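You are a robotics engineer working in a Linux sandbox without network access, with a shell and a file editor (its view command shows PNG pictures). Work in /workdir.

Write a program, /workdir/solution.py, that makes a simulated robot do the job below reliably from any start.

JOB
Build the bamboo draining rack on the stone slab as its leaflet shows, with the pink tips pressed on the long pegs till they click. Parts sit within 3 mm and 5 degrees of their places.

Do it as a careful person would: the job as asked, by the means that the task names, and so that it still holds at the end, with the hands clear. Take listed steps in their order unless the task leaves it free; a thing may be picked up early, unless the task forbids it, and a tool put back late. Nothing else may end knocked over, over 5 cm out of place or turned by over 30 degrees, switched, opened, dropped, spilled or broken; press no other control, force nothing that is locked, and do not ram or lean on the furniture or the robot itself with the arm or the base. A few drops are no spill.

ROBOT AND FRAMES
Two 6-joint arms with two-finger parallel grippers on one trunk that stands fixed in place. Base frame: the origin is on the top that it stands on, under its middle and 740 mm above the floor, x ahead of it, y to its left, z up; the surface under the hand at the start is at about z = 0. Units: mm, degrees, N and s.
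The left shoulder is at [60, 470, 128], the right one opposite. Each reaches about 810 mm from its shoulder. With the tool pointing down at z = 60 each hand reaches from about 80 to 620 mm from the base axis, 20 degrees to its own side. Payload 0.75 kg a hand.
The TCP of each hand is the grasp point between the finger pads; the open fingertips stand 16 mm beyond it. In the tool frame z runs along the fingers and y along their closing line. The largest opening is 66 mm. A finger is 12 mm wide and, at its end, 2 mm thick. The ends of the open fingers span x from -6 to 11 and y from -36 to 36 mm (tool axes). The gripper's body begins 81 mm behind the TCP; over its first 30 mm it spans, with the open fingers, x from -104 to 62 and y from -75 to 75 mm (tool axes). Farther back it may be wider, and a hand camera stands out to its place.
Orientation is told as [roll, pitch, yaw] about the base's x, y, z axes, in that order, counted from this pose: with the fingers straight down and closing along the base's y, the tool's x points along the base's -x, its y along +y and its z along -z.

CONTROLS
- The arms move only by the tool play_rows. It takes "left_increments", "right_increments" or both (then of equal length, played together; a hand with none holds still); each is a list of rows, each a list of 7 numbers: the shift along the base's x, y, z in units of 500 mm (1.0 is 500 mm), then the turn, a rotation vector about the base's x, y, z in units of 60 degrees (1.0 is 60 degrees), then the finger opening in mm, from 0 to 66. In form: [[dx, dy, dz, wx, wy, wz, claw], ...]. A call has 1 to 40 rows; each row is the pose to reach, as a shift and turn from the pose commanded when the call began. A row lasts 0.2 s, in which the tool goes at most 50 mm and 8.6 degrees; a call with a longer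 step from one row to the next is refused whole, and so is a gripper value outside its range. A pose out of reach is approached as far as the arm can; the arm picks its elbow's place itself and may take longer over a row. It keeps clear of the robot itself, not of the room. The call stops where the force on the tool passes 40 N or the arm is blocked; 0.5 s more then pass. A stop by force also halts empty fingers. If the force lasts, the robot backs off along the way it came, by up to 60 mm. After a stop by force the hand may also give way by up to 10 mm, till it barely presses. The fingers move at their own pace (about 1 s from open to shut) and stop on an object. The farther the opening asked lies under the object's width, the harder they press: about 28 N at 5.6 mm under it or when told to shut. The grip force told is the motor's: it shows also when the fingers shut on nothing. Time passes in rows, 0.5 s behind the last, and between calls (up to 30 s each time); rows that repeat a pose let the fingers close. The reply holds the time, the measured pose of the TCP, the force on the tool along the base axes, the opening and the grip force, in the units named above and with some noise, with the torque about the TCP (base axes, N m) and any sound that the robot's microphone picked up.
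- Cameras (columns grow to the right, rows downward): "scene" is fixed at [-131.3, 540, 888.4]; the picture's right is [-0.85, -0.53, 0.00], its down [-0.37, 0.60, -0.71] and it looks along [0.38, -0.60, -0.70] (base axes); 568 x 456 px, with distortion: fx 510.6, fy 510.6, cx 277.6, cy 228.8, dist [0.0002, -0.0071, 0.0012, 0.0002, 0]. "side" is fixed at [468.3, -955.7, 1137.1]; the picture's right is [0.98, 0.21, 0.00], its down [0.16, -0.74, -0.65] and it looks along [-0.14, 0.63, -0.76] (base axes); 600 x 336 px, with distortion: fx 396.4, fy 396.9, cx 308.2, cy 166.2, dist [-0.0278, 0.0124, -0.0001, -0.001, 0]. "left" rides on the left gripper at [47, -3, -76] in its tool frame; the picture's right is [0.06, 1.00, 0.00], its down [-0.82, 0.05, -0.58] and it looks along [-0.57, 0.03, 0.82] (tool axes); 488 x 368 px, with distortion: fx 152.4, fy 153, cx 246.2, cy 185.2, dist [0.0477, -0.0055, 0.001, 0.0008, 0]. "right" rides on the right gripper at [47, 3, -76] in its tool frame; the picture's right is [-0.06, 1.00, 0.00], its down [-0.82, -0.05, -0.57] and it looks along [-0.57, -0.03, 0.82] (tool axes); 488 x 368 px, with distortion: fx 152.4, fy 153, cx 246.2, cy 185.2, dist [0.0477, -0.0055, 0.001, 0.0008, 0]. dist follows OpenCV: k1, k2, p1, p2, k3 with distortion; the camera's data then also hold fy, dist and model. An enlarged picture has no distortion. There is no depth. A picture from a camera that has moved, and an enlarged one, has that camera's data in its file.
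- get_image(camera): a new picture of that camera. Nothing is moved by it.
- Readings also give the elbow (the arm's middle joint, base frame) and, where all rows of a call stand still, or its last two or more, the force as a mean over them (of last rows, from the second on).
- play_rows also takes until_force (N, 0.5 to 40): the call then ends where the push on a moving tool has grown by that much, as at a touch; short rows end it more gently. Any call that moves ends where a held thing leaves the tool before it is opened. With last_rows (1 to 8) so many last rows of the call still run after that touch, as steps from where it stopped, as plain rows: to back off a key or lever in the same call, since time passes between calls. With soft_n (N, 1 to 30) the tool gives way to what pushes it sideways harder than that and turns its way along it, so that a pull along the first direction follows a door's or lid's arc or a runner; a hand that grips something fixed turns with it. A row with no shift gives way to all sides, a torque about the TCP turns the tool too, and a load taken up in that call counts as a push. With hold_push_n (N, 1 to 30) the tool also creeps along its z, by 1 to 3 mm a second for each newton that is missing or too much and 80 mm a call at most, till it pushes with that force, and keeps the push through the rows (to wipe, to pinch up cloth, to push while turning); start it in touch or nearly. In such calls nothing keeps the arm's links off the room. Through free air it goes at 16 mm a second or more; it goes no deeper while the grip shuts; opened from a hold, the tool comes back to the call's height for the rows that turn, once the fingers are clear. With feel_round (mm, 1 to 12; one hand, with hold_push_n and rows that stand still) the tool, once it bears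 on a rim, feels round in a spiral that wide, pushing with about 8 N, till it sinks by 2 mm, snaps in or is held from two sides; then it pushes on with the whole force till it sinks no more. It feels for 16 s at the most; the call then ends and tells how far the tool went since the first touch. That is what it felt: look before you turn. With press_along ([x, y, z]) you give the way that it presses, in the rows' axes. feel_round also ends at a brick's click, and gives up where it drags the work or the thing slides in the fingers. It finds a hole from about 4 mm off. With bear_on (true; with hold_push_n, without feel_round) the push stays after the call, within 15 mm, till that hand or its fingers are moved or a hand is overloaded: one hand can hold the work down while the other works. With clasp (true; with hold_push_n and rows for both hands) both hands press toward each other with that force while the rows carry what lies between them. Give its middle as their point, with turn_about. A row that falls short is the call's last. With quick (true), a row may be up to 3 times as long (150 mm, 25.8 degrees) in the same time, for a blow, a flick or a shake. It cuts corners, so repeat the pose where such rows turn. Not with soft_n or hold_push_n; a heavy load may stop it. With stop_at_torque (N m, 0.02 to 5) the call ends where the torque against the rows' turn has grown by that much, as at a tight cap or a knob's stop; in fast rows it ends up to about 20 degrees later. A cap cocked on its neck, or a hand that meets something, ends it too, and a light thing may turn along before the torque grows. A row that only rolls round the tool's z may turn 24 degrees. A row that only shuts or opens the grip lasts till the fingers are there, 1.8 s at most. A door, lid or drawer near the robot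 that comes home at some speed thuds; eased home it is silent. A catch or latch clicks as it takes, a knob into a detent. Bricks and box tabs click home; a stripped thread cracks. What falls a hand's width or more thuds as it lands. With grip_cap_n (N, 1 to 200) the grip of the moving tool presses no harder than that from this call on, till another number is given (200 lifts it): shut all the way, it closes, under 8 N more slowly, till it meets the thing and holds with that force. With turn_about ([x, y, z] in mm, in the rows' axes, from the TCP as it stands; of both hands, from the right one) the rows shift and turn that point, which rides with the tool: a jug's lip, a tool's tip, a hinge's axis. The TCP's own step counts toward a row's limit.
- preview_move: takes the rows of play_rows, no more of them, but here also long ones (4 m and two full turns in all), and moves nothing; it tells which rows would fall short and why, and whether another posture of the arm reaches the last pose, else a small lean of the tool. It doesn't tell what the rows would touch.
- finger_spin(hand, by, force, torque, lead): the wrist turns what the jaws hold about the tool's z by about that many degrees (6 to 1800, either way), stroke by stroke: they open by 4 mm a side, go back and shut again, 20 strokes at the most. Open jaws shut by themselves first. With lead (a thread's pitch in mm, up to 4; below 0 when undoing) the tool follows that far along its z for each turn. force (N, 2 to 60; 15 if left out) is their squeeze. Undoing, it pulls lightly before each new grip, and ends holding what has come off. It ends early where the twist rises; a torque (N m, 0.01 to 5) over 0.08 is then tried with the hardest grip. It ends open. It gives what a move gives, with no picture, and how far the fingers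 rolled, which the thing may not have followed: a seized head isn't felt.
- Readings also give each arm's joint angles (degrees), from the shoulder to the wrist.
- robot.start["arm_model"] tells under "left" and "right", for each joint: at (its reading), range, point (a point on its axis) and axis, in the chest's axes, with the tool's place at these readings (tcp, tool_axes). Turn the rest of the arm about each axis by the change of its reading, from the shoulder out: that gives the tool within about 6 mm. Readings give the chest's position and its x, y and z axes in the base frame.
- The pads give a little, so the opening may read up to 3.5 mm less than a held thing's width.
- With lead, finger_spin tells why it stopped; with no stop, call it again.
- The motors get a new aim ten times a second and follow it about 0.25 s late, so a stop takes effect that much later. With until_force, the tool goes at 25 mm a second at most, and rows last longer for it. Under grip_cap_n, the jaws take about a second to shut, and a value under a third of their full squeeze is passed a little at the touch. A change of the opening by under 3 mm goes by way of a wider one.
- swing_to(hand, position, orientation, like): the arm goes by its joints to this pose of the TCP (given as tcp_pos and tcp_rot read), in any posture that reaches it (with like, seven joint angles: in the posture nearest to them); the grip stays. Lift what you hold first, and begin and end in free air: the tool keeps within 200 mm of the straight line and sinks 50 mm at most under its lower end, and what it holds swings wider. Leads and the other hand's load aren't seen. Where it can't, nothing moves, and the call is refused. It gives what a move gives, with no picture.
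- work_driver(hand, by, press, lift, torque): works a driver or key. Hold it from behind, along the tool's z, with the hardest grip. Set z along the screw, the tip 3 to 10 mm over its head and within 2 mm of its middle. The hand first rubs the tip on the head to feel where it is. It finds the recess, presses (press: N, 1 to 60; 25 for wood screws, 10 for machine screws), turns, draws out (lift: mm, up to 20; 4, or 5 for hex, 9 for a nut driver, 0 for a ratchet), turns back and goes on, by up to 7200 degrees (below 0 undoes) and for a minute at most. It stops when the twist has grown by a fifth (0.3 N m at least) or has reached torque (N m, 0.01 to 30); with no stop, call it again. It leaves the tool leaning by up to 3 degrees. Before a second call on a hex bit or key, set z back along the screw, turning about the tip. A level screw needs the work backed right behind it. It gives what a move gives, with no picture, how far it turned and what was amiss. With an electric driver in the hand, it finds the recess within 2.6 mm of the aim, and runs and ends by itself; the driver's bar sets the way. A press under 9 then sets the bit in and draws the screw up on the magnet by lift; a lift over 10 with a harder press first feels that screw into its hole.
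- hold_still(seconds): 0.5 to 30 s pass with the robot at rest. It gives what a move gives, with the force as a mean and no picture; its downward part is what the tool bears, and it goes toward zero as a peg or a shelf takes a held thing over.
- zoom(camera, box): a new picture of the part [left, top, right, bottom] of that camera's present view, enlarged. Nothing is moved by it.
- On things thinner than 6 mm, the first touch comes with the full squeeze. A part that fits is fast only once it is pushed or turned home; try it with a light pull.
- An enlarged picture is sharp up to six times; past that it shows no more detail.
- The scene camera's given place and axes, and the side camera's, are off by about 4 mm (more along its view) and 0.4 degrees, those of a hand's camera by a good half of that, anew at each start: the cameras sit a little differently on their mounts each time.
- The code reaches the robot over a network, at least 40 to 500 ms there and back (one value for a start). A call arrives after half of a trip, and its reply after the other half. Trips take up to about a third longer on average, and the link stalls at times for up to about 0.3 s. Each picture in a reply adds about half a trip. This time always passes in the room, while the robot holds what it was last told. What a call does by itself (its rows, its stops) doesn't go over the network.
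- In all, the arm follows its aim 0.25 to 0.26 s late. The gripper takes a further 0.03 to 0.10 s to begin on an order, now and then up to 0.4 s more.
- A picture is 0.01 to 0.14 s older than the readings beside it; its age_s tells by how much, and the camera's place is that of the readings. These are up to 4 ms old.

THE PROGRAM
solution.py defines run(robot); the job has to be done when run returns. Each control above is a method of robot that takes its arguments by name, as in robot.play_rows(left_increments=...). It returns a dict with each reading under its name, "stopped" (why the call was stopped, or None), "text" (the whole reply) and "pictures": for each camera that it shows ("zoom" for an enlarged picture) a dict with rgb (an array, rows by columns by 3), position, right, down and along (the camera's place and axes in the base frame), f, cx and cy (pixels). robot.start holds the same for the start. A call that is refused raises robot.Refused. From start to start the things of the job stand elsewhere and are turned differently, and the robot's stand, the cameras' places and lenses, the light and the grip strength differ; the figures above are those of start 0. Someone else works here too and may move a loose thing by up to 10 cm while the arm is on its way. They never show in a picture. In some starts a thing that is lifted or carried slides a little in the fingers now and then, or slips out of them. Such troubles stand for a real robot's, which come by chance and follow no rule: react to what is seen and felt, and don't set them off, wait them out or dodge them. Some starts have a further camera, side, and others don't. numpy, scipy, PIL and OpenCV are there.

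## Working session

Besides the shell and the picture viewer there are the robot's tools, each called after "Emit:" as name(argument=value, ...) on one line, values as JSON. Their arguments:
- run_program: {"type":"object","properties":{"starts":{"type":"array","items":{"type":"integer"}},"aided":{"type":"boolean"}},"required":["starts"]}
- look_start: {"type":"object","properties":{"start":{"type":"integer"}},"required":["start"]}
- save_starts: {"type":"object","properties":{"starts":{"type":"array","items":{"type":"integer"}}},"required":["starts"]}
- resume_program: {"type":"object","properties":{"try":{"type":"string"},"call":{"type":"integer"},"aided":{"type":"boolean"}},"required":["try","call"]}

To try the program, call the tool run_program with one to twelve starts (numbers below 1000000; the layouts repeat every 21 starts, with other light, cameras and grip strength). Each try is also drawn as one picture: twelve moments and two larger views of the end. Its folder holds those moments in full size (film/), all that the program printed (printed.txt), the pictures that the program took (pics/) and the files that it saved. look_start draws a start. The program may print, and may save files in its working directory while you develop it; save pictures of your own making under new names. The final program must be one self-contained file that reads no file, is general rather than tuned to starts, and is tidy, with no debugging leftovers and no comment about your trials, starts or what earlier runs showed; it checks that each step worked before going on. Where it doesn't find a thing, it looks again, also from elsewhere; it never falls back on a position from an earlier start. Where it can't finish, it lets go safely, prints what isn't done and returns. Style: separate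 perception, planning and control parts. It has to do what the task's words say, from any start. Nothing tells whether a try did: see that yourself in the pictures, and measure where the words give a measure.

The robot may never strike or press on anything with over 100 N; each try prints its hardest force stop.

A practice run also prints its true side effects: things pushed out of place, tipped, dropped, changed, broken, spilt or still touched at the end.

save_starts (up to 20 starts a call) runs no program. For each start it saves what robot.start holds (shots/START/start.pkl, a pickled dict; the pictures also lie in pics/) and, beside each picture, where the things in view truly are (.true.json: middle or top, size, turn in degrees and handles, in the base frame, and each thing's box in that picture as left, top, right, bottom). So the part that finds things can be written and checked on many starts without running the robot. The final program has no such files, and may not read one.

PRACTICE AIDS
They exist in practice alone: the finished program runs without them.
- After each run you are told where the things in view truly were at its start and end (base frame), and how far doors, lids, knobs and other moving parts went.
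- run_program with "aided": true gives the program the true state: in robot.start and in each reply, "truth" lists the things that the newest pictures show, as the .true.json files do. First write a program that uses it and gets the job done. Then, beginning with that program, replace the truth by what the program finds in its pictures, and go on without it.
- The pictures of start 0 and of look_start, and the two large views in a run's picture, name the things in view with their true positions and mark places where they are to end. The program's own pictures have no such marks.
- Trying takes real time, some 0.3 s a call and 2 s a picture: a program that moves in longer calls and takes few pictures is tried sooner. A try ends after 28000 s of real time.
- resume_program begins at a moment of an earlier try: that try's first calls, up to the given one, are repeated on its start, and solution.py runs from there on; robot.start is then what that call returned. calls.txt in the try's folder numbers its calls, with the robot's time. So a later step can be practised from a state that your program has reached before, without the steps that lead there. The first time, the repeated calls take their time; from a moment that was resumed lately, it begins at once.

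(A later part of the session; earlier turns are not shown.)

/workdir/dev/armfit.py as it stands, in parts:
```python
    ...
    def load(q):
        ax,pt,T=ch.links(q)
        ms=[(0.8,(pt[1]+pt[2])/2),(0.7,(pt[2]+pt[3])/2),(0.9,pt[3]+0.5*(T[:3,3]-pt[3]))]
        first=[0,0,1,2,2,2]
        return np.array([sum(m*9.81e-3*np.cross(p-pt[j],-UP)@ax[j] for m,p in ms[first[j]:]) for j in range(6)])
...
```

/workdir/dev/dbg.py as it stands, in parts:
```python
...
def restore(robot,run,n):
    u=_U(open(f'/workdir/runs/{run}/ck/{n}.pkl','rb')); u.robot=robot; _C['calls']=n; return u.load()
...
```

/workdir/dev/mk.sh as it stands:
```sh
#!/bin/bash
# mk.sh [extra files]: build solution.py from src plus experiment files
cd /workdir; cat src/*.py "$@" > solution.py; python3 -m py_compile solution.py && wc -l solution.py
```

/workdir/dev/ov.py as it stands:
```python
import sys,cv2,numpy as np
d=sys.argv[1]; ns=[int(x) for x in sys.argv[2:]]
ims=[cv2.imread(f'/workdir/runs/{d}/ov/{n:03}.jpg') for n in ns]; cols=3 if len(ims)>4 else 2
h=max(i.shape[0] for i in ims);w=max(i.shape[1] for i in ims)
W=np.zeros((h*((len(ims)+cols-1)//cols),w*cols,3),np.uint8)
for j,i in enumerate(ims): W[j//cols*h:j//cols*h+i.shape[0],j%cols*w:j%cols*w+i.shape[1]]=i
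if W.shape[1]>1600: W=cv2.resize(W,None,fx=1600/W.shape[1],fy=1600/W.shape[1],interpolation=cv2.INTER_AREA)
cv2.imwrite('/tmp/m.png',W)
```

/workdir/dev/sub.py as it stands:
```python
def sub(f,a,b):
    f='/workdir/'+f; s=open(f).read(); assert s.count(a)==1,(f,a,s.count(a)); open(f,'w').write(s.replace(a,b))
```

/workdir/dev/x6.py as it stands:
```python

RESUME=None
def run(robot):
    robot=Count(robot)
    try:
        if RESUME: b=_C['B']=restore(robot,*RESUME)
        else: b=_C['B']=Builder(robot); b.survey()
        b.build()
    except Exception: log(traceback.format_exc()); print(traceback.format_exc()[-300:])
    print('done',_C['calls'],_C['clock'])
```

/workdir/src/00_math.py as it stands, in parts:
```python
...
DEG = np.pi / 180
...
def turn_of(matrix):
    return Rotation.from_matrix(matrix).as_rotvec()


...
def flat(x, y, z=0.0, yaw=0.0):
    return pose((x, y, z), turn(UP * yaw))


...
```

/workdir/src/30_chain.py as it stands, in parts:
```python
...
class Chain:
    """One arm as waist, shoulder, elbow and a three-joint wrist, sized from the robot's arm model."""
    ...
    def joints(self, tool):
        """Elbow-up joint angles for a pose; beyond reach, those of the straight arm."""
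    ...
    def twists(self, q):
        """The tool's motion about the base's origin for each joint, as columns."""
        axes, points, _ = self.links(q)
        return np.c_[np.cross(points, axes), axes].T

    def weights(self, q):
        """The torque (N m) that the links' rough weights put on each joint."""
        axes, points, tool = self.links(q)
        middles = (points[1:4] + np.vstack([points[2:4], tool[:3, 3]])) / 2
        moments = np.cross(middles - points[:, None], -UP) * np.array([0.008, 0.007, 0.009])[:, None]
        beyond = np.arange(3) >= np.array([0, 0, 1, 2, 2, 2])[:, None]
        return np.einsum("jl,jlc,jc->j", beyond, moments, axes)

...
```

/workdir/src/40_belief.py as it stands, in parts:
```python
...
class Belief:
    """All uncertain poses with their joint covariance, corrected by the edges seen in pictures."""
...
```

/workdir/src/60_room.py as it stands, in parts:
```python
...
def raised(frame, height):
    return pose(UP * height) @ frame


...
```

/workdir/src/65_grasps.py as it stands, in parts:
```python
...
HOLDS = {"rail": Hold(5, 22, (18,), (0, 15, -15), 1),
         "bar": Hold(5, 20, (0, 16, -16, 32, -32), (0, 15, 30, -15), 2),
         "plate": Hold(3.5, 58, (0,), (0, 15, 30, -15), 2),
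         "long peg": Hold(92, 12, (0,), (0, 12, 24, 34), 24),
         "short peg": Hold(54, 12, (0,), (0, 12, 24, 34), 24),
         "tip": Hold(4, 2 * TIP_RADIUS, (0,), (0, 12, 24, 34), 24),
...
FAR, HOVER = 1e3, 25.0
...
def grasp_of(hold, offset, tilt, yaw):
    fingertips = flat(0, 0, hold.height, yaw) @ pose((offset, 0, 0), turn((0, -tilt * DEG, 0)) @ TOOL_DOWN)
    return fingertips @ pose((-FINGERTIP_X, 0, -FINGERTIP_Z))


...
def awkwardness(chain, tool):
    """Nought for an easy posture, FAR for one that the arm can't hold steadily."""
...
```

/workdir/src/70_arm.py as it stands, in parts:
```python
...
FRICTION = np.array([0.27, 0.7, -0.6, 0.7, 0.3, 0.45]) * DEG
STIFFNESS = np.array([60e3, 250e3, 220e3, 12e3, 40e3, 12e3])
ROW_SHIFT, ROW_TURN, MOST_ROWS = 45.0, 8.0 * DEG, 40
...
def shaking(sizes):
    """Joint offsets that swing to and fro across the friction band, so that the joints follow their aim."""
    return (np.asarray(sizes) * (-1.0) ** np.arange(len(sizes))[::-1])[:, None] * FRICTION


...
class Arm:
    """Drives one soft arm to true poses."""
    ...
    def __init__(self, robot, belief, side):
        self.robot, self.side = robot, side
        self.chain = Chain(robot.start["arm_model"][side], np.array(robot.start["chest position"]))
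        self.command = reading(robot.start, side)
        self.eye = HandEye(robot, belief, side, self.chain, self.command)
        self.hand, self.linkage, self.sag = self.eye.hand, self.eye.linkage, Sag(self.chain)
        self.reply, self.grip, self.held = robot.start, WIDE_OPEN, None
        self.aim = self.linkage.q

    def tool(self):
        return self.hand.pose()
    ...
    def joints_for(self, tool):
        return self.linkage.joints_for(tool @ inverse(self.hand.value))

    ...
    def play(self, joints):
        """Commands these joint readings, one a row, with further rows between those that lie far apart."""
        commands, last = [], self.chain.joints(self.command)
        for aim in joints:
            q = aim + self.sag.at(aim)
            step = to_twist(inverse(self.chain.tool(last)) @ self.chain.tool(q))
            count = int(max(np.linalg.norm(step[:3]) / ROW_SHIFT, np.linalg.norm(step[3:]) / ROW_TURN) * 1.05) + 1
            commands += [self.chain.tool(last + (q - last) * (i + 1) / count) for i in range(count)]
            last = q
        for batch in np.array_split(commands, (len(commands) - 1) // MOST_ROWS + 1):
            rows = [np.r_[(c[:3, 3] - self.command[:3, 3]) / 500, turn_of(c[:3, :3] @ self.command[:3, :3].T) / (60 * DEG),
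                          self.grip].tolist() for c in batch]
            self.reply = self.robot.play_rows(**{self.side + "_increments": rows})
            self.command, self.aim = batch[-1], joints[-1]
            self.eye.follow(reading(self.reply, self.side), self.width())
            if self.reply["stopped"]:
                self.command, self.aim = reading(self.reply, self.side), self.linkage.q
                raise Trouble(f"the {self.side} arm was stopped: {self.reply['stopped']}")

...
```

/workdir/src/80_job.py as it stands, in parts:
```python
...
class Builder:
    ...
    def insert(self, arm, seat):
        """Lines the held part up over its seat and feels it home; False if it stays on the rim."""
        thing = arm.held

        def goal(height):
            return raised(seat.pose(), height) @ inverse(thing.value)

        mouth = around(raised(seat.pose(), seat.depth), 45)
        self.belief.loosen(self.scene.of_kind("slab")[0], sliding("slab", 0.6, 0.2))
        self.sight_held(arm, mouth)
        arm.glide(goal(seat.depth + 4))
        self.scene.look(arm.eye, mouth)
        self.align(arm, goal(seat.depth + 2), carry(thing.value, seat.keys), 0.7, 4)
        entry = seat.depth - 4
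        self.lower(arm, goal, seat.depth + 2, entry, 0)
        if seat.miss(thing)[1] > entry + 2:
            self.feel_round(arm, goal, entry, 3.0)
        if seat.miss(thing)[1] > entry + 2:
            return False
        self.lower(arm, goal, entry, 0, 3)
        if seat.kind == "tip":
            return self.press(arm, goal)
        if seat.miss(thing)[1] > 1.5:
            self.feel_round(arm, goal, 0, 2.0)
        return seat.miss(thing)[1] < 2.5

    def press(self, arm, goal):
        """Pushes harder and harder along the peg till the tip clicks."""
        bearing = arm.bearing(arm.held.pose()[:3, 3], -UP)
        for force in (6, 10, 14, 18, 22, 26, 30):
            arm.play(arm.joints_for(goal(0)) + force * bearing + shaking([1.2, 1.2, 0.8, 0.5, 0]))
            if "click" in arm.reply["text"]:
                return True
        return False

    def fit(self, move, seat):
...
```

```bash
cd /workdir; tail -75 runs/015_start5/log.txt | cut -c1-150 | grep -E 'look|glide'; tail -30 runs/015_start5/calls.txt | cut -c1-200
```

```text
   glide w32.0 F[2. 1. 0.] off[-0.83  1.16  2.07]
   glide w32.0 F[-1. -1. -0.] off[-2.19 -0.93 -2.28]
   glide w32.0 F[-0. -0. -0.] off[-0.23 -1.21 -0.99]
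   glide w10.7 F[-2. -1. -2.] off[-1.18 -1.26 -0.11]
    look 313 r f152 0.1s sl9 ra8 ra9 ba8 ba8 ba9 ba9 L9 L7 L8 L5
    look 314 r f462 0.2s sl9 ra9 ra9 ba9 ba7 ba9 L8 L6
   glide w10.7 F[ 1.  1. -1.] err[-0.14  1.12 26.86  0.23  0.09  0.13]
    look 316 r f465 0.1s sl9 ra9 ra9 ba9 ba8 ba9 L6 L6
   glide w10.7 F[-0.  1. -0.] err[-0.15  1.03 26.54  0.08  0.   -0.05]
   glide w10.7 F[ 1.  1. -1.] err[-0.9   0.23 25.37 -0.04  0.1   0.16]
   glide w10.7 F[-0. -3. -2.] err[-1.63  0.32 27.17 -0.04  0.1   0.15]
   glide w10.7 F[-0. -2. -1.] err[ 1.32  0.8  28.46 -0.04 -0.43 -0.03]
    look 326 r f324 0.1s sl9 ra9 ra9 ba9 ba9 ba9 ba9 L8 L8 L8 L5
    look 328 r f152 0.1s ti9
    look 329 r f462 0.1s ti9
   glide w36.8 F[-0.  0. -1.] off[-1.1  -0.55  1.17]
   glide w36.8 F[-1. -0.  0.] off[-0.2   0.84 -0.02]
    look 334 r f152 0.1s sl9 ra9 ba9 ba9 L7 L3 L9 ti7
    look 335 r f465 0.1s sl9 ra9 ba9 L7 L6 ti8
   glide w15.8 F[ 2. -0.  0.] err[ 1.02  0.92 17.74  0.16 -0.45  0.18]
    look 337 r f462 0.1s sl9 ra9 ba9 L6 L6 ti8
   glide w15.8 F[-3. -2. -0.] err[-0.5   1.37 13.55  0.39 -0.09 -0.14]
   glide w15.8 F[1. 1. 0.] err[ 0.11 -0.36 11.86 -0.25 -0.19  0.11]
    look 350 r f152 0.1s sl9 ra9 ra9 ba9 ba9 L0 L3 L9 ti2
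    look 351 r f465 0.1s sl8 ra9 ba9 L0 L6 ti1
    look 352 r f152 0.1s sl9 ra9 ra9 ba9 ba9 L0 L3 L9 ti2
    look 353 r f465 0.1s sl7 ra9 ba9 L0 L6 ti1
324 819.6 s play_rows
325 821.8 s play_rows
326 822.0 s zoom
327 829.9 s play_rows
328 830.1 s get_image
329 830.5 s zoom
330 834.6 s play_rows
331 837.7 s play_rows
332 839.0 s play_rows
333 846.4 s play_rows
334 846.6 s get_image
335 847.0 s zoom
336 850.6 s play_rows
337 850.8 s zoom
338 854.1 s play_rows
339 857.2 s play_rows
340 860.3 s play_rows
341 863.5 s play_rows
342 865.2 s play_rows
343 866.9 s play_rows
344 868.6 s play_rows
345 870.3 s play_rows
346 872.0 s play_rows
347 873.7 s play_rows
348 875.4 s play_rows
349 880.2 s play_rows
350 880.4 s get_image
351 880.8 s zoom
352 881.2 s get_image
353 881.7 s zoom
```

```bash
cd /workdir; grep -E 'PICK|glide|held|INSERT' runs/015_start5/log.txt | sed -n '48,130p' | sed -E 's/w[0-9.]+ F\[[^]]*\]//' | cut -c1-90; ls dev
```

```text
   glide  err[ 0.14  1.38 13.37  0.69 -0.78  0.28]
   glide  err[-0.17 -0.34 15.99  0.19 -0.14 -0.01]
 INSERT [-90.   0.  24.] stretch 0.94  err[ 1.88  0.09 31.62  0.17 -0.    0.23]
   glide  err[ 1.31  0.53 18.6  -0.19 -0.11  0.06]
   glide  err[ 1.24 -1.32 20.29 -0.56 -0.29 -0.16]
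   glide  err[-0.67  0.69 19.12  0.02  0.11  0.1 ]
   glide  err[-0.79  1.01 17.52  0.02 -0.    0.21]
   glide  err[-0.54  0.52 17.5   0.02 -0.09 -0.09]
PICK c168 t410 left bar at [355. 115.  -0.] cost 1.3 tilt 0 yaw -88 spin 180
   glide  off[ 0.35 -2.24  5.08]
   glide  off[1.43 0.45 1.07]
   glide  off[-0.6   0.62 -0.44]
  held [-0.54 -0.   -0.44  0.    0.03  0.  ]  off[ 0.01  0.55 -0.47]
 INSERT [-135.    0.   24.] stretch 0.91  err[ 0.95 -1.18 30.27 -1.35 -0.87  0.07]
   glide  err[ 1.94  0.35 19.68 -0.58 -0.37  0.1 ]
   glide  err[ 1.87 -1.95 14.15 -0.56 -0.44 -0.08]
   glide  err[-0.09  0.65 16.05  0.04 -0.03 -0.09]
   glide  err[-0.97  0.42 15.54  0.03  0.18  0.11]
   glide  err[-0.28 -1.33 16.69 -0.16 -0.03  0.11]
PICK c191 t472 left plate at [454.  87.  -0.] cost 1.0 tilt 15 yaw -102 spin 180
   glide  off[-0.54  1.01  1.8 ]
   glide  off[ 1.55 -0.69 -0.71]
   glide  off[-0.39  0.66 -2.72]
   glide  off[ 1.52  1.29 -0.28]
   glide  off[-0.17 -1.23  2.19]
   glide  off[-0.6   0.09 -1.19]
  held [-0.32 -0.   -0.9  -0.   -0.12 -0.  ]  off[-0.9   0.3  -0.98]
PICK c209 t520 right plate at [149.  19.  -0.] cost 0.2 tilt 0 yaw 90 spin -180
   glide  off[-1.19  1.21  2.12]
   glide  off[ 1.31  0.3  -0.77]
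   glide  off[ 0.17 -0.63 -0.62]
   glide  off[ 1.01  1.05 -0.76]
   glide  off[ 0.55 -0.5  -2.1 ]
   glide  off[-0.13 -1.72 -2.8 ]
  held [-3.39  0.   -2.47  0.   -0.84  0.  ]  off[-0.34 -3.42 -2.42]
 INSERT [95.  0. 38.] stretch 0.63  err[-0.36 -2.21 37.44  0.19  0.7   0.06]
   glide  err[-1.3  -0.65 19.39 -0.07  0.39  0.04]
   glide  err[ 1.23  2.21 14.06  0.35 -0.29 -0.13]
   glide  err[ 0.9   1.46 14.56  0.26 -0.18 -0.04]
   glide  err[-0.28 -1.14 14.65 -0.33  0.05 -0.15]
   glide  err[-0.02  0.07 14.79  0.07  0.03 -0.04]
PICK c235 t592 right long peg at [ 249. -361.    6.] cost 0.9 tilt 12 yaw 15 spin 135
   glide  off[-1.33  0.43 -0.46]
   glide  off[-1.71 -0.62 -0.1 ]
   glide  off[-0.32 -2.18 -1.14]
   glide  off[-1.35 -1.32 -2.49]
  held [-0.84  0.   -0.68 -0.   -0.09 -0.02]  off[-1.35 -1.32 -2.49]
 INSERT [-135.   50.   20.] stretch 0.93  err[ 0.99 -2.99 28.66 -0.04  0.73  0.07]
   glide  err[-0.13 -0.81 21.29 -0.12  0.57 -0.12]
   glide  err[-1.96  0.3  25.32  0.01  0.34  0.12]
   glide  err[-0.67 -0.39 26.47 -0.15  0.11  0.18]
   glide  err[ 2.28  1.02 28.18  0.17 -0.45  0.04]
   glide  err[ 0.41 -0.18 28.1  -0.08 -0.2  -0.01]
PICK c259 t652 right long peg at [ 289. -361.    6.] cost 0.3 tilt 12 yaw 14 spin 150
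   glide  off[-1.24 -0.04 -0.42]
   glide  off[-1.89 -1.1  -0.7 ]
   glide  off[0.3  0.03 0.16]
   glide  off[-2.5  -0.6  -2.53]
  held [ 0.23  0.    0.12 -0.01  0.12 -0.04]  off[-2.5  -0.6  -2.53]
 INSERT [-90.  50.  20.] stretch 0.87  err[-0.55 -1.15 35.03  0.41  0.39 -0.01]
   glide  err[-1.03 -0.1  26.36  0.27  0.17  0.07]
   glide  err[-0.02  0.03 25.62 -0.01  0.05 -0.12]
PICK c281 t711 right long peg at [ 331. -362.    6.] cost 0.3 tilt 12 yaw 15 spin 150
   glide  off[-1.15 -1.18  0.92]
   glide  off[1.73 1.2  0.67]
   glide  off[-1.19 -0.72 -1.13]
   glide  off[-0.98 -1.57 -1.38]
  held [-1.48  0.   -0.66 -0.06 -0.24 -0.3 ]  off[-0.98 -1.57 -1.38]
 INSERT [-135.  -50.   20.] stretch 0.86  err[-0.02  0.73 38.01  0.35  0.13  0.1 ]
   glide  err[ 1.7  -0.21 28.61 -0.02 -0.25  0.04]
   glide  err[-0.26 -0.32 25.14 -0.08  0.05  0.05]
PICK c302 t761 right long peg at [ 371. -363.    6.] cost 0.0 tilt 0 yaw 16 spin 165
   glide  off[-0.83  1.16  2.07]
   glide  off[-2.19 -0.93 -2.28]
   glide  off[-0.23 -1.21 -0.99]
   glide  off[-1.18 -1.26 -0.11]
  held [-1.97 -0.   -0.94 -0.   -0.57  0.01]  off[-1.18 -1.26 -0.11]
 INSERT [-90. -50.  20.] stretch 0.87  err[ 0.93 -1.29 38.73  0.37  0.18 -0.2 ]
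   glide  err[-0.14  1.12 26.86  0.23  0.09  0.13]
   glide  err[-0.15  1.03 26.54  0.08  0.   -0.05]
   glide  err[-0.9   0.23 25.37 -0.04  0.1   0.16]
   glide  err[-1.63  0.32 27.17 -0.04  0.1   0.15]
   glide  err[ 1.32  0.8  28.46 -0.04 -0.43 -0.03]
P.json
armfit.py
base.py
cal.py
calib_views.py
dbg.py
det.py
dry.py
e1.py
e2.py
e3.py
e4.py
errs.py
fing.py
geo.py
geofit.py
lib.py
mk.sh
mont.py
ov.py
pshapes.py
rect.py
sett.py
stiff.py
sub.py
views.pkl
x1.py
x2.py
x3.py
x4.py
x5.py
x6.py
x7.py
```

```bash
cd /workdir; cat dev/x4.py dev/x7.py dev/sett.py | cut -c1-220; ls runs; ls runs/010* runs/013* | head -30
```

```text
import pickle
def run(robot):
    B=Belief(); a=Arm(robot,B,'right'); ch=a.chain
    def line(b,n):
        s0=a.command; w=turn_of(b[:3,:3]@s0[:3,:3].T)
        return [ch.joints(pose(s0[:3,3]+(b[:3,3]-s0[:3,3])*s,turn(w*s)@s0[:3,:3])) for s in np.linspace(0,1,n+1)[1:]]
    a.play(line(pose((300,-140,270),TOOL_DOWN),8))
    h=FRICTION; rng=np.random.default_rng(1); log=[]
    sq=lambda a0,a1,n,r:np.repeat(np.linspace(a0,a1,n)*(-1.)**np.arange(n),r)
    pats={'p2 2.4-.9 x10':sq(2.4,.9,10,1),'p2 1.6-.4 x12':sq(1.6,.4,12,1),'p2 2-.3 x18':sq(2,.3,18,1),
          'p4 1.3-.4 x16':sq(1.3,.4,8,2),'p3':np.linspace(1.8,.4,15)*np.sin(np.arange(15)*2*np.pi/3+.5),
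          'ramp':np.array([-2,-2,-1,0,.3,.6,.8,.9,1,1,1])}
    for P in ((350,30,100),(230,-200,100)):
      T0=pose(P,turn(UP*1.)@TOOL_DOWN); a.play(line(T0,12))
      for name,pat in pats.items():
        for i in range(8):
            T=T0@from_twist(rng.uniform(-1,1,6)*spread(3,.5)); q=ch.joints(T)
            a.play([q+h*x for x in pat]+[q]); log.append((name+str(P[0]),T,reading(a.reply,'right'),a.reply['clock'],0))
    pickle.dump((log,robot.start['arm_model'],robot.start['chest position']),open('log.pkl','wb'))

import pickle
def run(robot):
    B=Belief(); R=Arm(robot,B,'right'); out=[]
    cam=Eye(robot,B,'scene'); print(cam.node.value[:3,3])
    def go(T):
        qa,qb=R.aim,R.joints_for(T); n=int(np.abs(qb-qa).max()/(6*DEG))+1
        R.play([qa+(qb-qa)*(i+1)/n for i in range(n)]+[qb]*2)
    def snap():
        T=R.tool(); box=cam.box_round(carry(T,box_points((-110,-90,-230),(70,90,20),1e3)),3)
        r=robot.zoom(camera='scene',box=box)['pictures']['zoom'] if box else robot.get_image(camera='scene')['pictures']['scene']
        out.append((T,R.grip,r))
    go(pose((300,-400,330),TOOL_DOWN))
    base=flat(280,-60,300,62*DEG)@pose(rotation=turn((0,-75*DEG,0))@TOOL_DOWN)
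    for roll in (0,90,170):
        go(base@flat(0,0,0,-roll*DEG))
        for g in (66,30): R.set_grip(g); snap()
    go(flat(200,-200,250,90*DEG)@pose(rotation=TOOL_DOWN)); R.set_grip(36)
    for x in (140,120,100,90,80,70,60,40):
        T=flat(x,0,20,90*DEG)@pose(rotation=TOOL_DOWN); c=R.command
        r=robot.preview_move(right_increments=[np.r_[(T[:3,3]+[0,0,100]-c[:3,3])/500,0,0,0,36].tolist(),np.r_[(T[:3,3]-c[:3,3])/500,0,0,0,36].tolist()])
        print(x,[l for l in r['text'].split('\n') if not l.startswith(('clock','left','right_','chest'))][:3])
    pickle.dump(out,open('log.pkl','wb'))
exec(open('/workdir/dev/lib.py').read())
for f in sys.argv[1:]:
    log,am,chest=pickle.load(open(f'runs/{f}/log.pkl','rb')); ch=Chain(am['right'],np.array(chest))
    for n in dict.fromkeys(l[0] for l in log):
        L=[l for l in log if l[0]==n]
        d=np.array([l[2][:3,3]-l[1][:3,3] for l in L]); dq=np.array([(ch.joints(l[2])-ch.joints(l[1]))/DEG for l in L])
        print(f'{n:18}',d.mean(0).round(1),d.std(0),dq.mean(0),dq.std(0))
002_start0
003_start0
004_start12
004_start13
004_start17
005_start0
005_start13
005_start16
006_start12
007_start0
007_start13
007_start5
008_start13
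008_start5
009_start5
010_start13
010_start5
011_start0
011_start1
011_start2
011_start3
011_start4
011_start5
011_start6
011_start7
011_start8
011_start9
012_start10
012_start11
012_start12
012_start13
012_start14
012_start15
012_start16
012_start17
012_start18
012_start19
013_start13
014_start13
014_start5
015_start5
runs/010_start13:
calls.txt
film
film.png
log.pkl
pics
printed.txt
solution.py

runs/010_start5:
calls.txt
film
film.png
log.pkl
pics
printed.txt
solution.py

runs/013_start13:
calls.txt
film
film.png
log.pkl
pics
printed.txt
solution.py
```

```bash
cd /workdir; python3 dev/sett.py 010_start5 010_start13
```

```text
p2 2.4-.9 x10350   [ -0.6  -1.8 -13.9] [0.46 0.9  3.  ] [ 0.   -0.5   3.68 -0.11 -2.12 -0.15] [0.07 0.7  1.6  0.11 0.79 0.09]
p2 1.6-.4 x12350   [ -1.1  -2.3 -15.3] [1.27 0.93 3.73] [-0.   -0.52  3.98 -0.04 -2.2  -0.1 ] [0.12 0.45 1.16 0.1  0.7  0.06]
p2 2-.3 x18350     [ -0.2  -2.4 -15.9] [0.7  0.75 3.67] [-0.08 -0.45  3.99 -0.06 -2.27 -0.05] [0.08 0.96 2.05 0.06 1.05 0.07]
p4 1.3-.4 x16350   [  0.1  -2.6 -16. ] [0.64 0.34 3.54] [-0.07 -0.74  4.56 -0.18 -2.59 -0.11] [0.04 0.98 2.11 0.07 1.   0.12]
p3350              [ -0.   -2.4 -13.1] [0.47 1.14 5.04] [-0.11 -1.37  5.26 -0.02 -2.88 -0.07] [0.09 1.1  1.71 0.09 0.94 0.09]
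ramp350            [ -0.3  -2.1 -13.5] [0.57 0.44 3.24] [-0.1  -0.55  3.7   0.07 -2.05 -0.09] [0.04 0.88 1.28 0.12 0.66 0.15]
p2 2.4-.9 x10230   [-0.6 -3.2 -1.8] [0.57 0.6  0.51] [-0.2  -0.24  0.66 -0.05 -0.2  -0.29] [0.08 0.05 0.13 0.14 0.12 0.14]
p2 1.6-.4 x12230   [-0.9 -3.  -2. ] [0.68 0.56 0.42] [-0.1  -0.15  0.59 -0.09 -0.08 -0.17] [0.09 0.06 0.08 0.09 0.1  0.1 ]
p2 2-.3 x18230     [-0.7 -3.  -2. ] [0.5  0.44 0.43] [-0.15 -0.15  0.6  -0.06 -0.14 -0.24] [0.08 0.11 0.08 0.08 0.08 0.09]
p4 1.3-.4 x16230   [-1.1 -2.9 -2.1] [0.58 0.56 0.45] [-0.08 -0.12  0.6  -0.05 -0.09 -0.28] [0.08 0.07 0.1  0.12 0.11 0.09]
p3230              [-1.2 -3.4 -1.8] [0.27 0.67 0.39] [-0.12 -0.25  0.67 -0.06 -0.07 -0.22] [0.07 0.06 0.07 0.1  0.16 0.16]
ramp230            [-1.8 -2.1 -2.7] [0.46 0.48 0.43] [-0.12  0.06  0.51  0.33 -0.07 -0.2 ] [0.06 0.06 0.07 0.13 0.18 0.09]
p2 2.4-.9 x10350   [ -2.4  -2.8 -13.4] [0.75 0.65 3.61] [ 0.06 -1.53  5.62  0.01 -2.9   0.01] [0.06 1.16 2.24 0.06 1.23 0.07]
p2 1.6-.4 x12350   [ -2.5  -2.9 -13.7] [1.51 0.82 3.38] [ 0.02 -1.38  5.38  0.14 -2.74  0.  ] [0.17 0.82 1.88 0.08 0.98 0.06]
p2 2-.3 x18350     [ -2.1  -2.8 -11.2] [0.71 0.91 2.48] [-0.03 -1.64  5.4   0.18 -2.74  0.05] [0.12 1.41 3.05 0.08 1.58 0.05]
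p4 1.3-.4 x16350   [ -1.7  -3.1 -13.2] [0.59 0.64 1.98] [-0.05 -1.69  5.88  0.12 -3.03 -0.01] [0.03 1.23 2.32 0.13 1.25 0.04]
p3350              [ -1.7  -2.9 -14.4] [1.06 0.76 4.22] [-0.05 -2.42  7.59  0.14 -3.98  0.01] [0.11 1.45 2.74 0.06 1.39 0.06]
ramp350            [ -1.7  -2.6 -12.3] [0.75 0.61 4.39] [-0.1  -1.54  5.43  0.36 -2.83  0.17] [0.07 0.64 1.45 0.07 0.84 0.09]
p2 2.4-.9 x10230   [-2.2 -3.6 -1.4] [0.7  0.41 0.31] [-0.04 -0.4   0.76  0.06  0.01 -0.16] [0.1  0.04 0.08 0.1  0.07 0.12]
p2 1.6-.4 x12230   [-2.6 -3.3 -1.6] [0.31 0.69 0.2 ] [-0.03 -0.3   0.69  0.19  0.09 -0.14] [0.12 0.07 0.11 0.07 0.08 0.08]
p2 2-.3 x18230     [-2.4 -3.4 -1.4] [0.38 0.56 0.19] [-0.07 -0.36  0.71  0.2   0.06 -0.27] [0.11 0.07 0.06 0.04 0.1  0.13]
p4 1.3-.4 x16230   [-2.4 -3.3 -1.4] [0.58 0.48 0.28] [-0.05 -0.34  0.71  0.18  0.03 -0.22] [0.07 0.06 0.08 0.08 0.11 0.1 ]
p3230              [-2.7 -3.9 -1.3] [0.24 0.49 0.39] [-0.03 -0.47  0.82  0.11  0.08 -0.22] [0.06 0.05 0.05 0.05 0.1  0.14]
ramp230            [-2.7 -2.7 -1.7] [0.39 0.41 0.32] [-0.14 -0.22  0.62  0.51  0.09 -0.09] [0.08 0.07 0.07 0.11 0.12 0.17]
```

```bash
cd /workdir; cat > /tmp/s.py <<'E'
exec(open('/workdir/dev/lib.py').read())
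S=pickle.load(open('/workdir/shots/5/start.pkl','rb')); ch=Chain(S['arm_model']['right'],np.array(S['chest position']))
T=flat(350,0,135)@grasp_of(HOLDS['tip'],0,24,15*DEG); q=ch.joints(T); print(q/DEG, ch.hand, ch.upper, ch.fore)
p=np.array([350,0,140.])
for F,d in (([2,2,11],[-0.02,1.25,1.34,-0.22,0.42,0.13]),([2,3,15],[-0.03,1.99,1.32,-0.22,0.84,0.07]),([-1,-1,19],[-0.04,2.46,1.84,-0.33,0.51,0.03]),([0,1,23],[-0.13,2.95,2.25,-0.12,0.85,0.18]),([0,1,25],[-0.19,3.41,1.98,-0.26,1.14,-0.05])):
    f=-np.array([0,0,F[2]],float); t=ch.twists(q).T@np.r_[f,np.cross(p,f)]
    print(t/1e3, t/1e3/(np.array(d)*DEG))
print(ch.weights(q))
E
python3 /tmp/s.py; cat dev/stiff.py | head -30
```

```text
[ 64.99 -50.24  55.22 -19.34  70.13  54.23] 199.8306783254263 305.84926025740197 299.9890331328798
[0.   6.03 3.88 0.7  0.54 0.  ] [  -0.    276.48  165.91 -183.2    73.52    0.  ]
[0.   8.23 5.29 0.96 0.73 0.  ] [  -0.    236.82  229.66 -249.82   50.13    0.  ]
[ 0.   10.42  6.7   1.22  0.93  0.  ] [  -0.    242.66  208.69 -210.96  104.58    0.  ]
[ 0.   12.61  8.11  1.47  1.13  0.  ] [  -0.    244.96  206.59 -702.26   75.96    0.  ]
[ 0.   13.71  8.82  1.6   1.22  0.  ] [  -0.    230.34  255.18 -352.3    61.56   -0.  ]
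[0.   7.88 3.97 0.28 0.21 0.  ]
exec(open('/workdir/dev/lib.py').read())
ser=[]
for k in (0,13,16):
    L=pickle.load(open(f'runs/005_start{k}/log.pkl','rb')); S=L[0][1]
    ch=Chain(S['arm_model']['right'],np.array(S['chest position']))
    C=rd(S,'right'); D=[];Tq=[]
    for e in L[1:]:
        if e[0]!='right': continue
        r=e[1][-1]; C=pose(C[:3,3]+r[:3]*500,turn(r[3:6]*60*DEG)@C[:3,:3]); T=rd(e[3],'right')
        q=ch.joints(T); D.append((ch.joints(C)-q)/DEG)
        ax,pt,_=ch.links(q); F=np.array(e[3]['right_wrist_force']);M=np.array(e[3]['right_torque'])
        Tq.append(ax@M+np.cross(ax,T[:3,3]-pt)@F/1000)
    D=np.array(D);Tq=np.array(Tq)
    for j in range(6):
        a=np.polyfit(D[:,j],Tq[:,j],1); print(k,j,'Nm/deg',a.round(3),'res',np.std(Tq[:,j]-np.polyval(a,D[:,j])).round(3),'range',np.percentile(D[:,j],[3,97]))
        if k==0: ser.append((str(j),[D[:,j],Tq[:,j]*[1,1,.4,2,.5,5][j]]))

plot(ser)
```

```bash
cd /workdir; python3 - <<'E'
import sys; sys.path.insert(0,'dev')
from sub import sub
sub('src/70_arm.py','STIFFNESS = np.array([60e3, 250e3, 220e3, 12e3, 40e3, 12e3])','STIFFNESS = np.array([100e3, 245e3, 210e3, 200e3, 75e3, 100e3])')
sub('src/70_arm.py','''        self.aim = self.linkage.q

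    def tool''','''        self.aim, self.clicked = self.linkage.q, False

    def tool''')
sub('src/70_arm.py','''            self.command, self.aim = batch[-1], joints[-1]
''','''            self.command, self.aim = batch[-1], joints[-1]
            self.clicked |= any(sound in self.reply["text"] for sound in ("snap", "click"))
''')
sub('src/80_job.py','''        for force in (6, 10, 14, 18, 22, 26, 30):
            arm.play(arm.joints_for(goal(0)) + force * bearing + shaking([1.2, 1.2, 0.8, 0.5, 0]))
            if "click" in arm.reply["text"]:
                return True
        return False
''','''        for force in (6, 9, 12, 16, 20):
            if not arm.clicked:
                arm.play(arm.joints_for(goal(0)) + force * bearing + shaking([1.2, 1.2, 0.8, 0.5, 0]))
        return arm.clicked
''')
sub('src/80_job.py','''        entry = seat.depth - 4
''','''        entry, arm.clicked = seat.depth - 4, False
''')
sub('dev/x6.py','RESUME=None',"RESUME=('015_start5',326)")
sub('dev/x6.py',"b=_C['B']=restore(robot,*RESUME)","b=_C['B']=restore(robot,*RESUME); [setattr(a,'clicked',False) for a in b.arms]")
E
dev/mk.sh dev/dbg.py dev/x6.py
```

```text
2133 solution.py
```

Emit:
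resume_program(try="015_start5", call=326, aided=true)

```text
start 5: the program ran to its end; ended at 990 s after 72 calls; force stops 0; side effects: none; picture: runs/016_start5/film.png
truly, at the start (base frame, mm): drip slab middle [300.0, -135.0, 11.0], turned -90.0 degrees; notched rail middle [418.0, -200.0, 19.0], turned -89.0 degrees; notched rail middle [484.0, -171.0, 19.0], turned -86.0 degrees; cross bar middle [216.0, 148.0, 10.0], turned -18.0 degrees; cross bar middle [282.0, 131.0, 10.0], turned -176.0 degrees; cross bar middle [52.0, 158.0, 10.0], turned 18.0 degrees; cross bar middle [358.0, 114.0, 10.0], turned 2.0 degrees; long peg middle [248.0, -361.0, 69.0], turned -91.0 degrees; long peg middle [289.0, -361.0, 69.0], turned -91.0 degrees; long peg middle [330.0, -362.0, 69.0], turned -91.0 degrees; long peg middle [371.0, -363.0, 69.0], turned -91.0 degrees; short peg middle [247.0, -405.0, 46.0], turned -91.0 degrees; short peg middle [288.0, -405.0, 46.0], turned -91.0 degrees; short peg middle [329.0, -406.0, 46.0], turned -91.0 degrees; short peg middle [370.0, -407.0, 46.0], turned -91.0 degrees; cup plate middle [457.0, 86.0, 7.0], turned -13.0 degrees
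truly, at the end (base frame, mm): drip slab middle [300.0, -135.0, 11.0], turned -90.0 degrees; notched rail middle [350.0, -135.0, 33.0], turned -90.0 degrees; notched rail middle [250.0, -135.0, 33.0], turned -90.0 degrees; cross bar middle [300.0, -135.0, 34.0], turned 90.0 degrees; cross bar middle [300.0, -45.0, 34.0], turned -90.0 degrees; cross bar middle [300.0, -90.0, 34.0], turned 90.0 degrees; cross bar middle [300.0, 0.0, 34.0], turned -90.0 degrees; long peg middle [350.0, 1.0, 83.0], turned -41.0 degrees; long peg middle [350.0, -45.0, 83.0], turned -29.0 degrees; long peg middle [250.0, 0.0, 83.0], turned -29.0 degrees; long peg middle [250.0, -45.0, 83.0], turned -13.0 degrees; short peg middle [244.0, -409.0, 46.0], turned -90.0 degrees; short peg middle [285.0, -408.0, 46.0], turned -89.0 degrees; short peg middle [326.0, -408.0, 46.0], turned -89.0 degrees; short peg middle [367.0, -408.0, 46.0], turned -89.0 degrees; cup plate middle [300.0, -230.0, 45.0], turned -90.0 degrees
 1855, in pick
    self.align(arm, thing.pose() @ move.grasp, pads, 1.0, 3)
    ~~~~~~~~~~^^^^^^^^^^^^^^^^^^^^^^^^^^^^^^^^^^^^^^^^^^^^^^
  File "solution.py", line 1793, in align
    raise Trouble(f"the {arm.side} arm doesn't get to its aim")
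<run_path>.Trouble: the right arm doesn't get to its aim

done 398 989.4
```

```bash
cd /workdir; cut -c1-150 runs/016_start5/log.txt | grep -v '^  File\|^    [~a-z]*[~(]' | head -90; ls runs/016_start5/ov
```

```text
== checkpoint 326 ('rail',)
== checkpoint 326 ('bar',)
== checkpoint 326 ('plate',)
== checkpoint 326 ('long peg',)
== checkpoint 326 ('tip',)
PICK c326 t0 right tip at [ 519. -394.   -0.] cost 2.9 tilt 24 yaw 15 spin 0
    look 328 r f152 0.1s ti9
    look 329 r f462 0.1s ti9
   glide w36.7 F[ 2. -0. -0.] off[-0.38  0.22  1.31]
  held [ 1.7  -0.01  1.05 -0.08  0.33 -0.18] w16.0 F[ 0. -0.  0.] off[ 1.38 -0.9   1.61]
 INSERT [  0.   0. 115.] stretch 0.87 w16.0 F[2. 3. 1.] err[ 2.72  0.35 29.21  0.17 -0.56 -0.33]
    look 333 r f152 0.1s sl9 ra9 ba9 L7 L3 L9 ti6
    look 334 r f465 0.1s sl9 ra9 ba9 L7 L6 ti9
   glide w16.0 F[-0. -1.  0.] err[-1.14 -0.26 12.73  0.01  0.18 -0.08]
    look 336 r f463 0.1s ra9 ba9 L4 L6 ti8
   glide w16.0 F[1. 1. 1.] err[ 0.35 -0.07 13.31  0.07 -0.18  0.08]
   glide w16.0 F[0. 0. 0.] err[ 0.3   0.3  12.71 -0.06 -0.    0.13]
   lower 6.0 w16.0 F[-1. -0.  1.] err[ 0.54 -1.18  7.8  -0.29 -0.26 -0.01]
   lower 0 w16.0 F[-1. -2.  6.] err[-0.17 -0.48  5.2   0.08 -0.7  -0.02]
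   !! 341 None ['heard: snap']
   press w16.0 F[1. 2. 5.] err[-0.4  -0.47  1.35 -0.13 -0.03  0.01] [-0.01  0.91  0.66  0.12  0.19 -0.03]
  inserted True w16.0 F[1. 2. 5.] err[-0.4  -0.47  1.35 -0.13 -0.03  0.01]
  released
    look 345 r f385 0.1s sl9 ra9 ba9 L8 L6 ti8
  RESULT tip [-0.11 -0.12  1.33 -0.5  -0.28  0.01] 
== checkpoint 345 ('tip',)
PICK c345 t862 right tip at [ 112. -220.    0.] cost 1.9 tilt 12 yaw 75 spin -45
    look 347 r f152 0.1s ra8 pl8 ba9 L9 L9 ti9
    look 348 r f465 0.1s ti9
   glide w37.0 F[ 0. -0. -1.] off[-0.33 -3.93 -2.19]
   glide w37.0 F[ 0. -0. -0.] off[-0.32 -0.54 -0.42]
  held [-0.08 -0.   -0.1   0.07  0.02  0.34] w16.0 F[ 0. -0. -0.] off[-0.45  0.04 -0.12]
 INSERT [  0.   0. 115.] stretch 0.88 w16.0 F[0. 0. 0.] err[ 2.01  3.83 25.39  0.68  0.24  0.8 ]
    look 353 r f152 0.2s sl9 ra7 ra9 ba9 ba8 L9 L7 L4 L2 ti5 ti6
    look 354 r f415 0.1s sl9 ra9 ra9 ba9 ba9 L6 ti9
   glide w16.0 F[2. 3. 0.] err[ 3.35  0.44 13.58  0.19 -0.28 -0.15]
    look 356 r f411 0.1s sl9 ra9 ra9 ba9 ba9 L4 ti8
   glide w16.0 F[-0. -0. -1.] err[-0.98 -1.44 10.59 -0.24  0.52 -0.19]
   glide w16.0 F[ 0. -1. -1.] err[-1.25 -0.64 11.65 -0.17  0.09  0.05]
   glide w16.0 F[1. 3. 1.] err[-0.27  1.05 13.23  0.26 -0.16  0.24]
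   glide w16.0 F[-0. -1. -0.] err[-0.19  0.14 13.46  0.08 -0.1   0.03]
   lower 6.0 w16.0 F[2. 3. 2.] err[ 0.42  1.73  7.76  0.49 -0.44  0.18]
   lower 0 w16.0 F[0. 1. 5.] err[-0.32  0.57  5.87  0.59 -0.47  0.12]
   press w16.0 F[0. 1. 7.] err[-1.13  0.7   3.01  0.59 -0.16  0.09] [-0.04  1.24  0.21 -0.33  0.53  0.12]
   !! 364 None ['heard: snap']
   press w16.0 F[1. 1. 6.] err[-1.1   0.02  0.73  0.21 -0.04  0.09] [-0.05  1.36  0.47 -0.21  0.5   0.07]
  inserted True w16.0 F[1. 1. 6.] err[-1.1   0.02  0.73  0.21 -0.04  0.09]
  released
    look 368 r f313 0.1s sl9 ra9 ra9 ba9 ba9 L9 L6 L8 L3 ti9 ti9
  RESULT tip [-0.14 -0.39  1.32  0.51 -0.16  0.08] 
== checkpoint 368 ('tip',)
PICK c368 t917 right tip at [ 375. -479.    0.] cost 3.6 tilt 0 yaw 90 spin 120
    look 370 r f152 0.1s sl9 ra9 pl9 ba6 ba8 ho9 S8 ti9 ti9
    look 371 r f444 0.1s ho9 ti9
   glide w36.9 F[-0. -0. -0.] off[-1.68 -0.32 -0.55]
   glide w36.9 F[ 0.  1. -0.] off[ 0.46  0.63 -0.29]
  held [ 0.62 -0.   -0.29  0.    0.19  0.02] w15.6 F[-0.  0.  0.] off[ 0.36  0.63 -0.29]
 INSERT [  0.   0. 115.] stretch 0.95 w15.7 F[ 1. -0. -0.] err[-1.81 -2.36 25.26  1.52  0.93 -1.07]
    look 377 r f152 0.1s sl9 ra9 ra8 pl9 ba8 ba8 ba6 ho9 L6 L9 L8 S9 S7 S9 ti9 ti9 ti6
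    look 378 r f439 0.1s sl7 ra9 ra9 ba9 ba9 ba8 ba9 L5 L9 ti8 ti9
   glide w15.7 F[4. 6. 2.] err[-2.03 -3.22 13.33  0.28  0.66 -0.42]
    look 380 r f416 0.1s sl9 ra9 ra8 pl8 ba9 ba9 ba9 ba9 L5 L9 ti6 ti9
   glide w15.7 F[1. 3. 1.] err[-0.45 -0.44 14.   -0.22  0.4   0.05]
   glide w15.7 F[1. 3. 1.] err[-0.5   0.49 15.37 -0.14  0.19 -0.08]
   glide w15.7 F[-2. -3. -1.] err[ 0.5   1.19 12.8   0.05 -0.12 -0.07]
   glide w15.7 F[-2. -4. -2.] err[-0.08  0.1  14.3  -0.15 -0.11  0.02]
   lower 6.0 w15.7 F[1. 2. 2.] err[-1.97 -0.33  7.55 -0.52  0.52 -0.07]
   lower 0 w15.7 F[4. 4. 9.] err[-2.13 -1.2   4.81 -0.82  0.74 -0.12]
   !! 387 None ['heard: snap']
   press w15.7 F[2. 2. 6.] err[-1.19  0.41  1.91 -0.33  0.31 -0.02] [0.11 1.07 0.28 0.03 0.37 0.09]
  inserted True w15.7 F[2. 2. 6.] err[-1.19  0.41  1.91 -0.33  0.31 -0.02]
  released
    look 391 r f329 0.2s sl9 ra9 ra9 pl9 ba9 ba7 ba9 ba9 L1 L9 L8 ti8 ti9
  RESULT tip [-0.27 -0.31  2.33 -0.8   0.98 -0.12] 
== checkpoint 391 ('tip',)
PICK c391 t976 right tip at [ 204. -450.    0.] cost 2.5 tilt 0 yaw 45 spin -45
    look 394 r f152 0.1s ra9 pl9 ho9 S9 S9 S9 ti9
    look 395 r f465 0.1s ho9 ti9
   glide w36.8 F[ 2. -0.  2.] off[-0.93  2.13 36.03]
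   glide w36.9 F[3. 0. 0.] off[-1.38  1.4  37.4 ]
   glide w36.8 F[ 1. -0.  2.] off[-3.02  1.85 40.05]
Traceback (most recent call last):
328.jpg
329.jpg
333.jpg
334.jpg
336.jpg
345.jpg
347.jpg
348.jpg
353.jpg
354.jpg
356.jpg
368.jpg
370.jpg
371.jpg
377.jpg
378.jpg
380.jpg
391.jpg
394.jpg
395.jpg
```

```bash
cd /workdir; python3 dev/ov.py 016_start5 333 334 353 378 391 395
```

```text
(no output)
```

View /tmp/m.png

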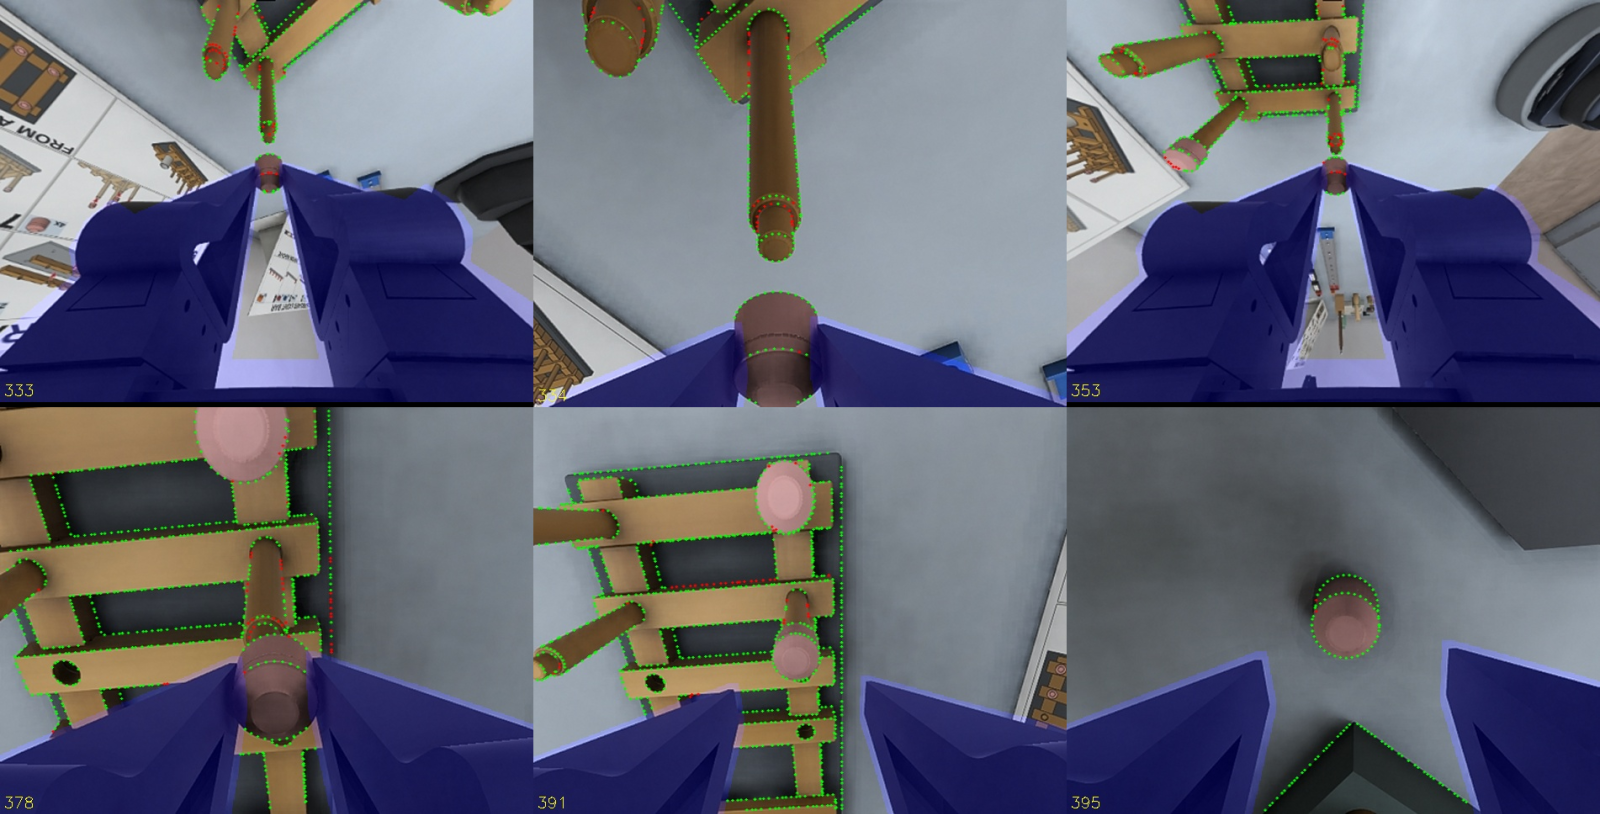

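```bash
cd /workdir; cat > dev/x8.py <<'E'

import pickle
def run(robot):
    B=Belief(); R=Arm(robot,B,'right'); out=[]; ch=R.chain
    def pv(T):
        c=R.command; qa,qb=ch.joints(c),ch.joints(raised(T,120)); n=8
        tools=[ch.tool(qa+(qb-qa)*(i+1)/n) for i in range(n)]+[raised(T,h) for h in (80,50,25,0)]
        rows=[np.r_[(t[:3,3]-c[:3,3])/500,turn_of(t[:3,:3]@c[:3,:3].T)/(60*DEG),37].tolist() for t in tools]
        return robot.preview_move(right_increments=rows)
    for bearing in (5,70):
      for rad in (115,130,145,165,190,220):
        for tilt in (0,12,24,34):
          for yaw in (0,45,90,135,170):
            p=ch.shoulder[:2]+rad*np.array([np.cos(bearing*DEG),np.sin(bearing*DEG)])
            T=flat(*p)@grasp_of(HOLDS['tip'],0,tilt,(bearing+yaw)*DEG)
            aw=awkwardness(ch,T)
            if aw<FAR or yaw==0:
                r=pv(T); out.append((bearing,rad,tilt,yaw,T,aw,{k:v for k,v in r.items() if k!='pictures'}))
    pickle.dump(out,open('log.pkl','wb'))
E
dev/mk.sh dev/x8.py
```

```text
2032 solution.py
```

Emit:
run_program(starts=[5], aided=true)

```text
start 5: the program ran to its end; ended at 34 s after 176 calls; force stops 0; side effects: none; picture: runs/017_start5/film.png
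truly, at the start (base frame, mm): drip slab middle [300.0, -135.0, 11.0], turned -90.0 degrees; notched rail middle [418.0, -200.0, 19.0], turned -89.0 degrees; notched rail middle [484.0, -171.0, 19.0], turned -86.0 degrees; cross bar middle [216.0, 148.0, 10.0], turned -18.0 degrees; cross bar middle [282.0, 131.0, 10.0], turned -176.0 degrees; cross bar middle [52.0, 158.0, 10.0], turned 18.0 degrees; cross bar middle [358.0, 114.0, 10.0], turned 2.0 degrees; long peg middle [248.0, -361.0, 69.0], turned -91.0 degrees; long peg middle [289.0, -361.0, 69.0], turned -91.0 degrees; long peg middle [330.0, -362.0, 69.0], turned -91.0 degrees; long peg middle [371.0, -363.0, 69.0], turned -91.0 degrees; short peg middle [247.0, -405.0, 46.0], turned -91.0 degrees; short peg middle [288.0, -405.0, 46.0], turned -91.0 degrees; short peg middle [329.0, -406.0, 46.0], turned -91.0 degrees; short peg middle [370.0, -407.0, 46.0], turned -91.0 degrees; cup plate middle [457.0, 86.0, 7.0], turned -13.0 degrees
truly, at the end (base frame, mm): drip slab middle [300.0, -135.0, 11.0], turned -90.0 degrees; notched rail middle [418.0, -200.0, 19.0], turned -89.0 degrees; notched rail middle [484.0, -171.0, 19.0], turned -86.0 degrees; cross bar middle [216.0, 148.0, 10.0], turned -18.0 degrees; cross bar middle [282.0, 131.0, 10.0], turned -176.0 degrees; cross bar middle [52.0, 158.0, 10.0], turned 18.0 degrees; cross bar middle [358.0, 114.0, 10.0], turned 2.0 degrees; long peg middle [248.0, -361.0, 69.0], turned -91.0 degrees; long peg middle [289.0, -361.0, 69.0], turned -91.0 degrees; long peg middle [330.0, -362.0, 69.0], turned -91.0 degrees; long peg middle [371.0, -363.0, 69.0], turned -91.0 degrees; short peg middle [247.0, -405.0, 46.0], turned -91.0 degrees; short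 peg middle [288.0, -405.0, 46.0], turned -91.0 degrees; short peg middle [329.0, -406.0, 46.0], turned -91.0 degrees; short peg middle [370.0, -407.0, 46.0], turned -91.0 degrees; cup plate middle [457.0, 86.0, 7.0], turned -13.0 degrees
```

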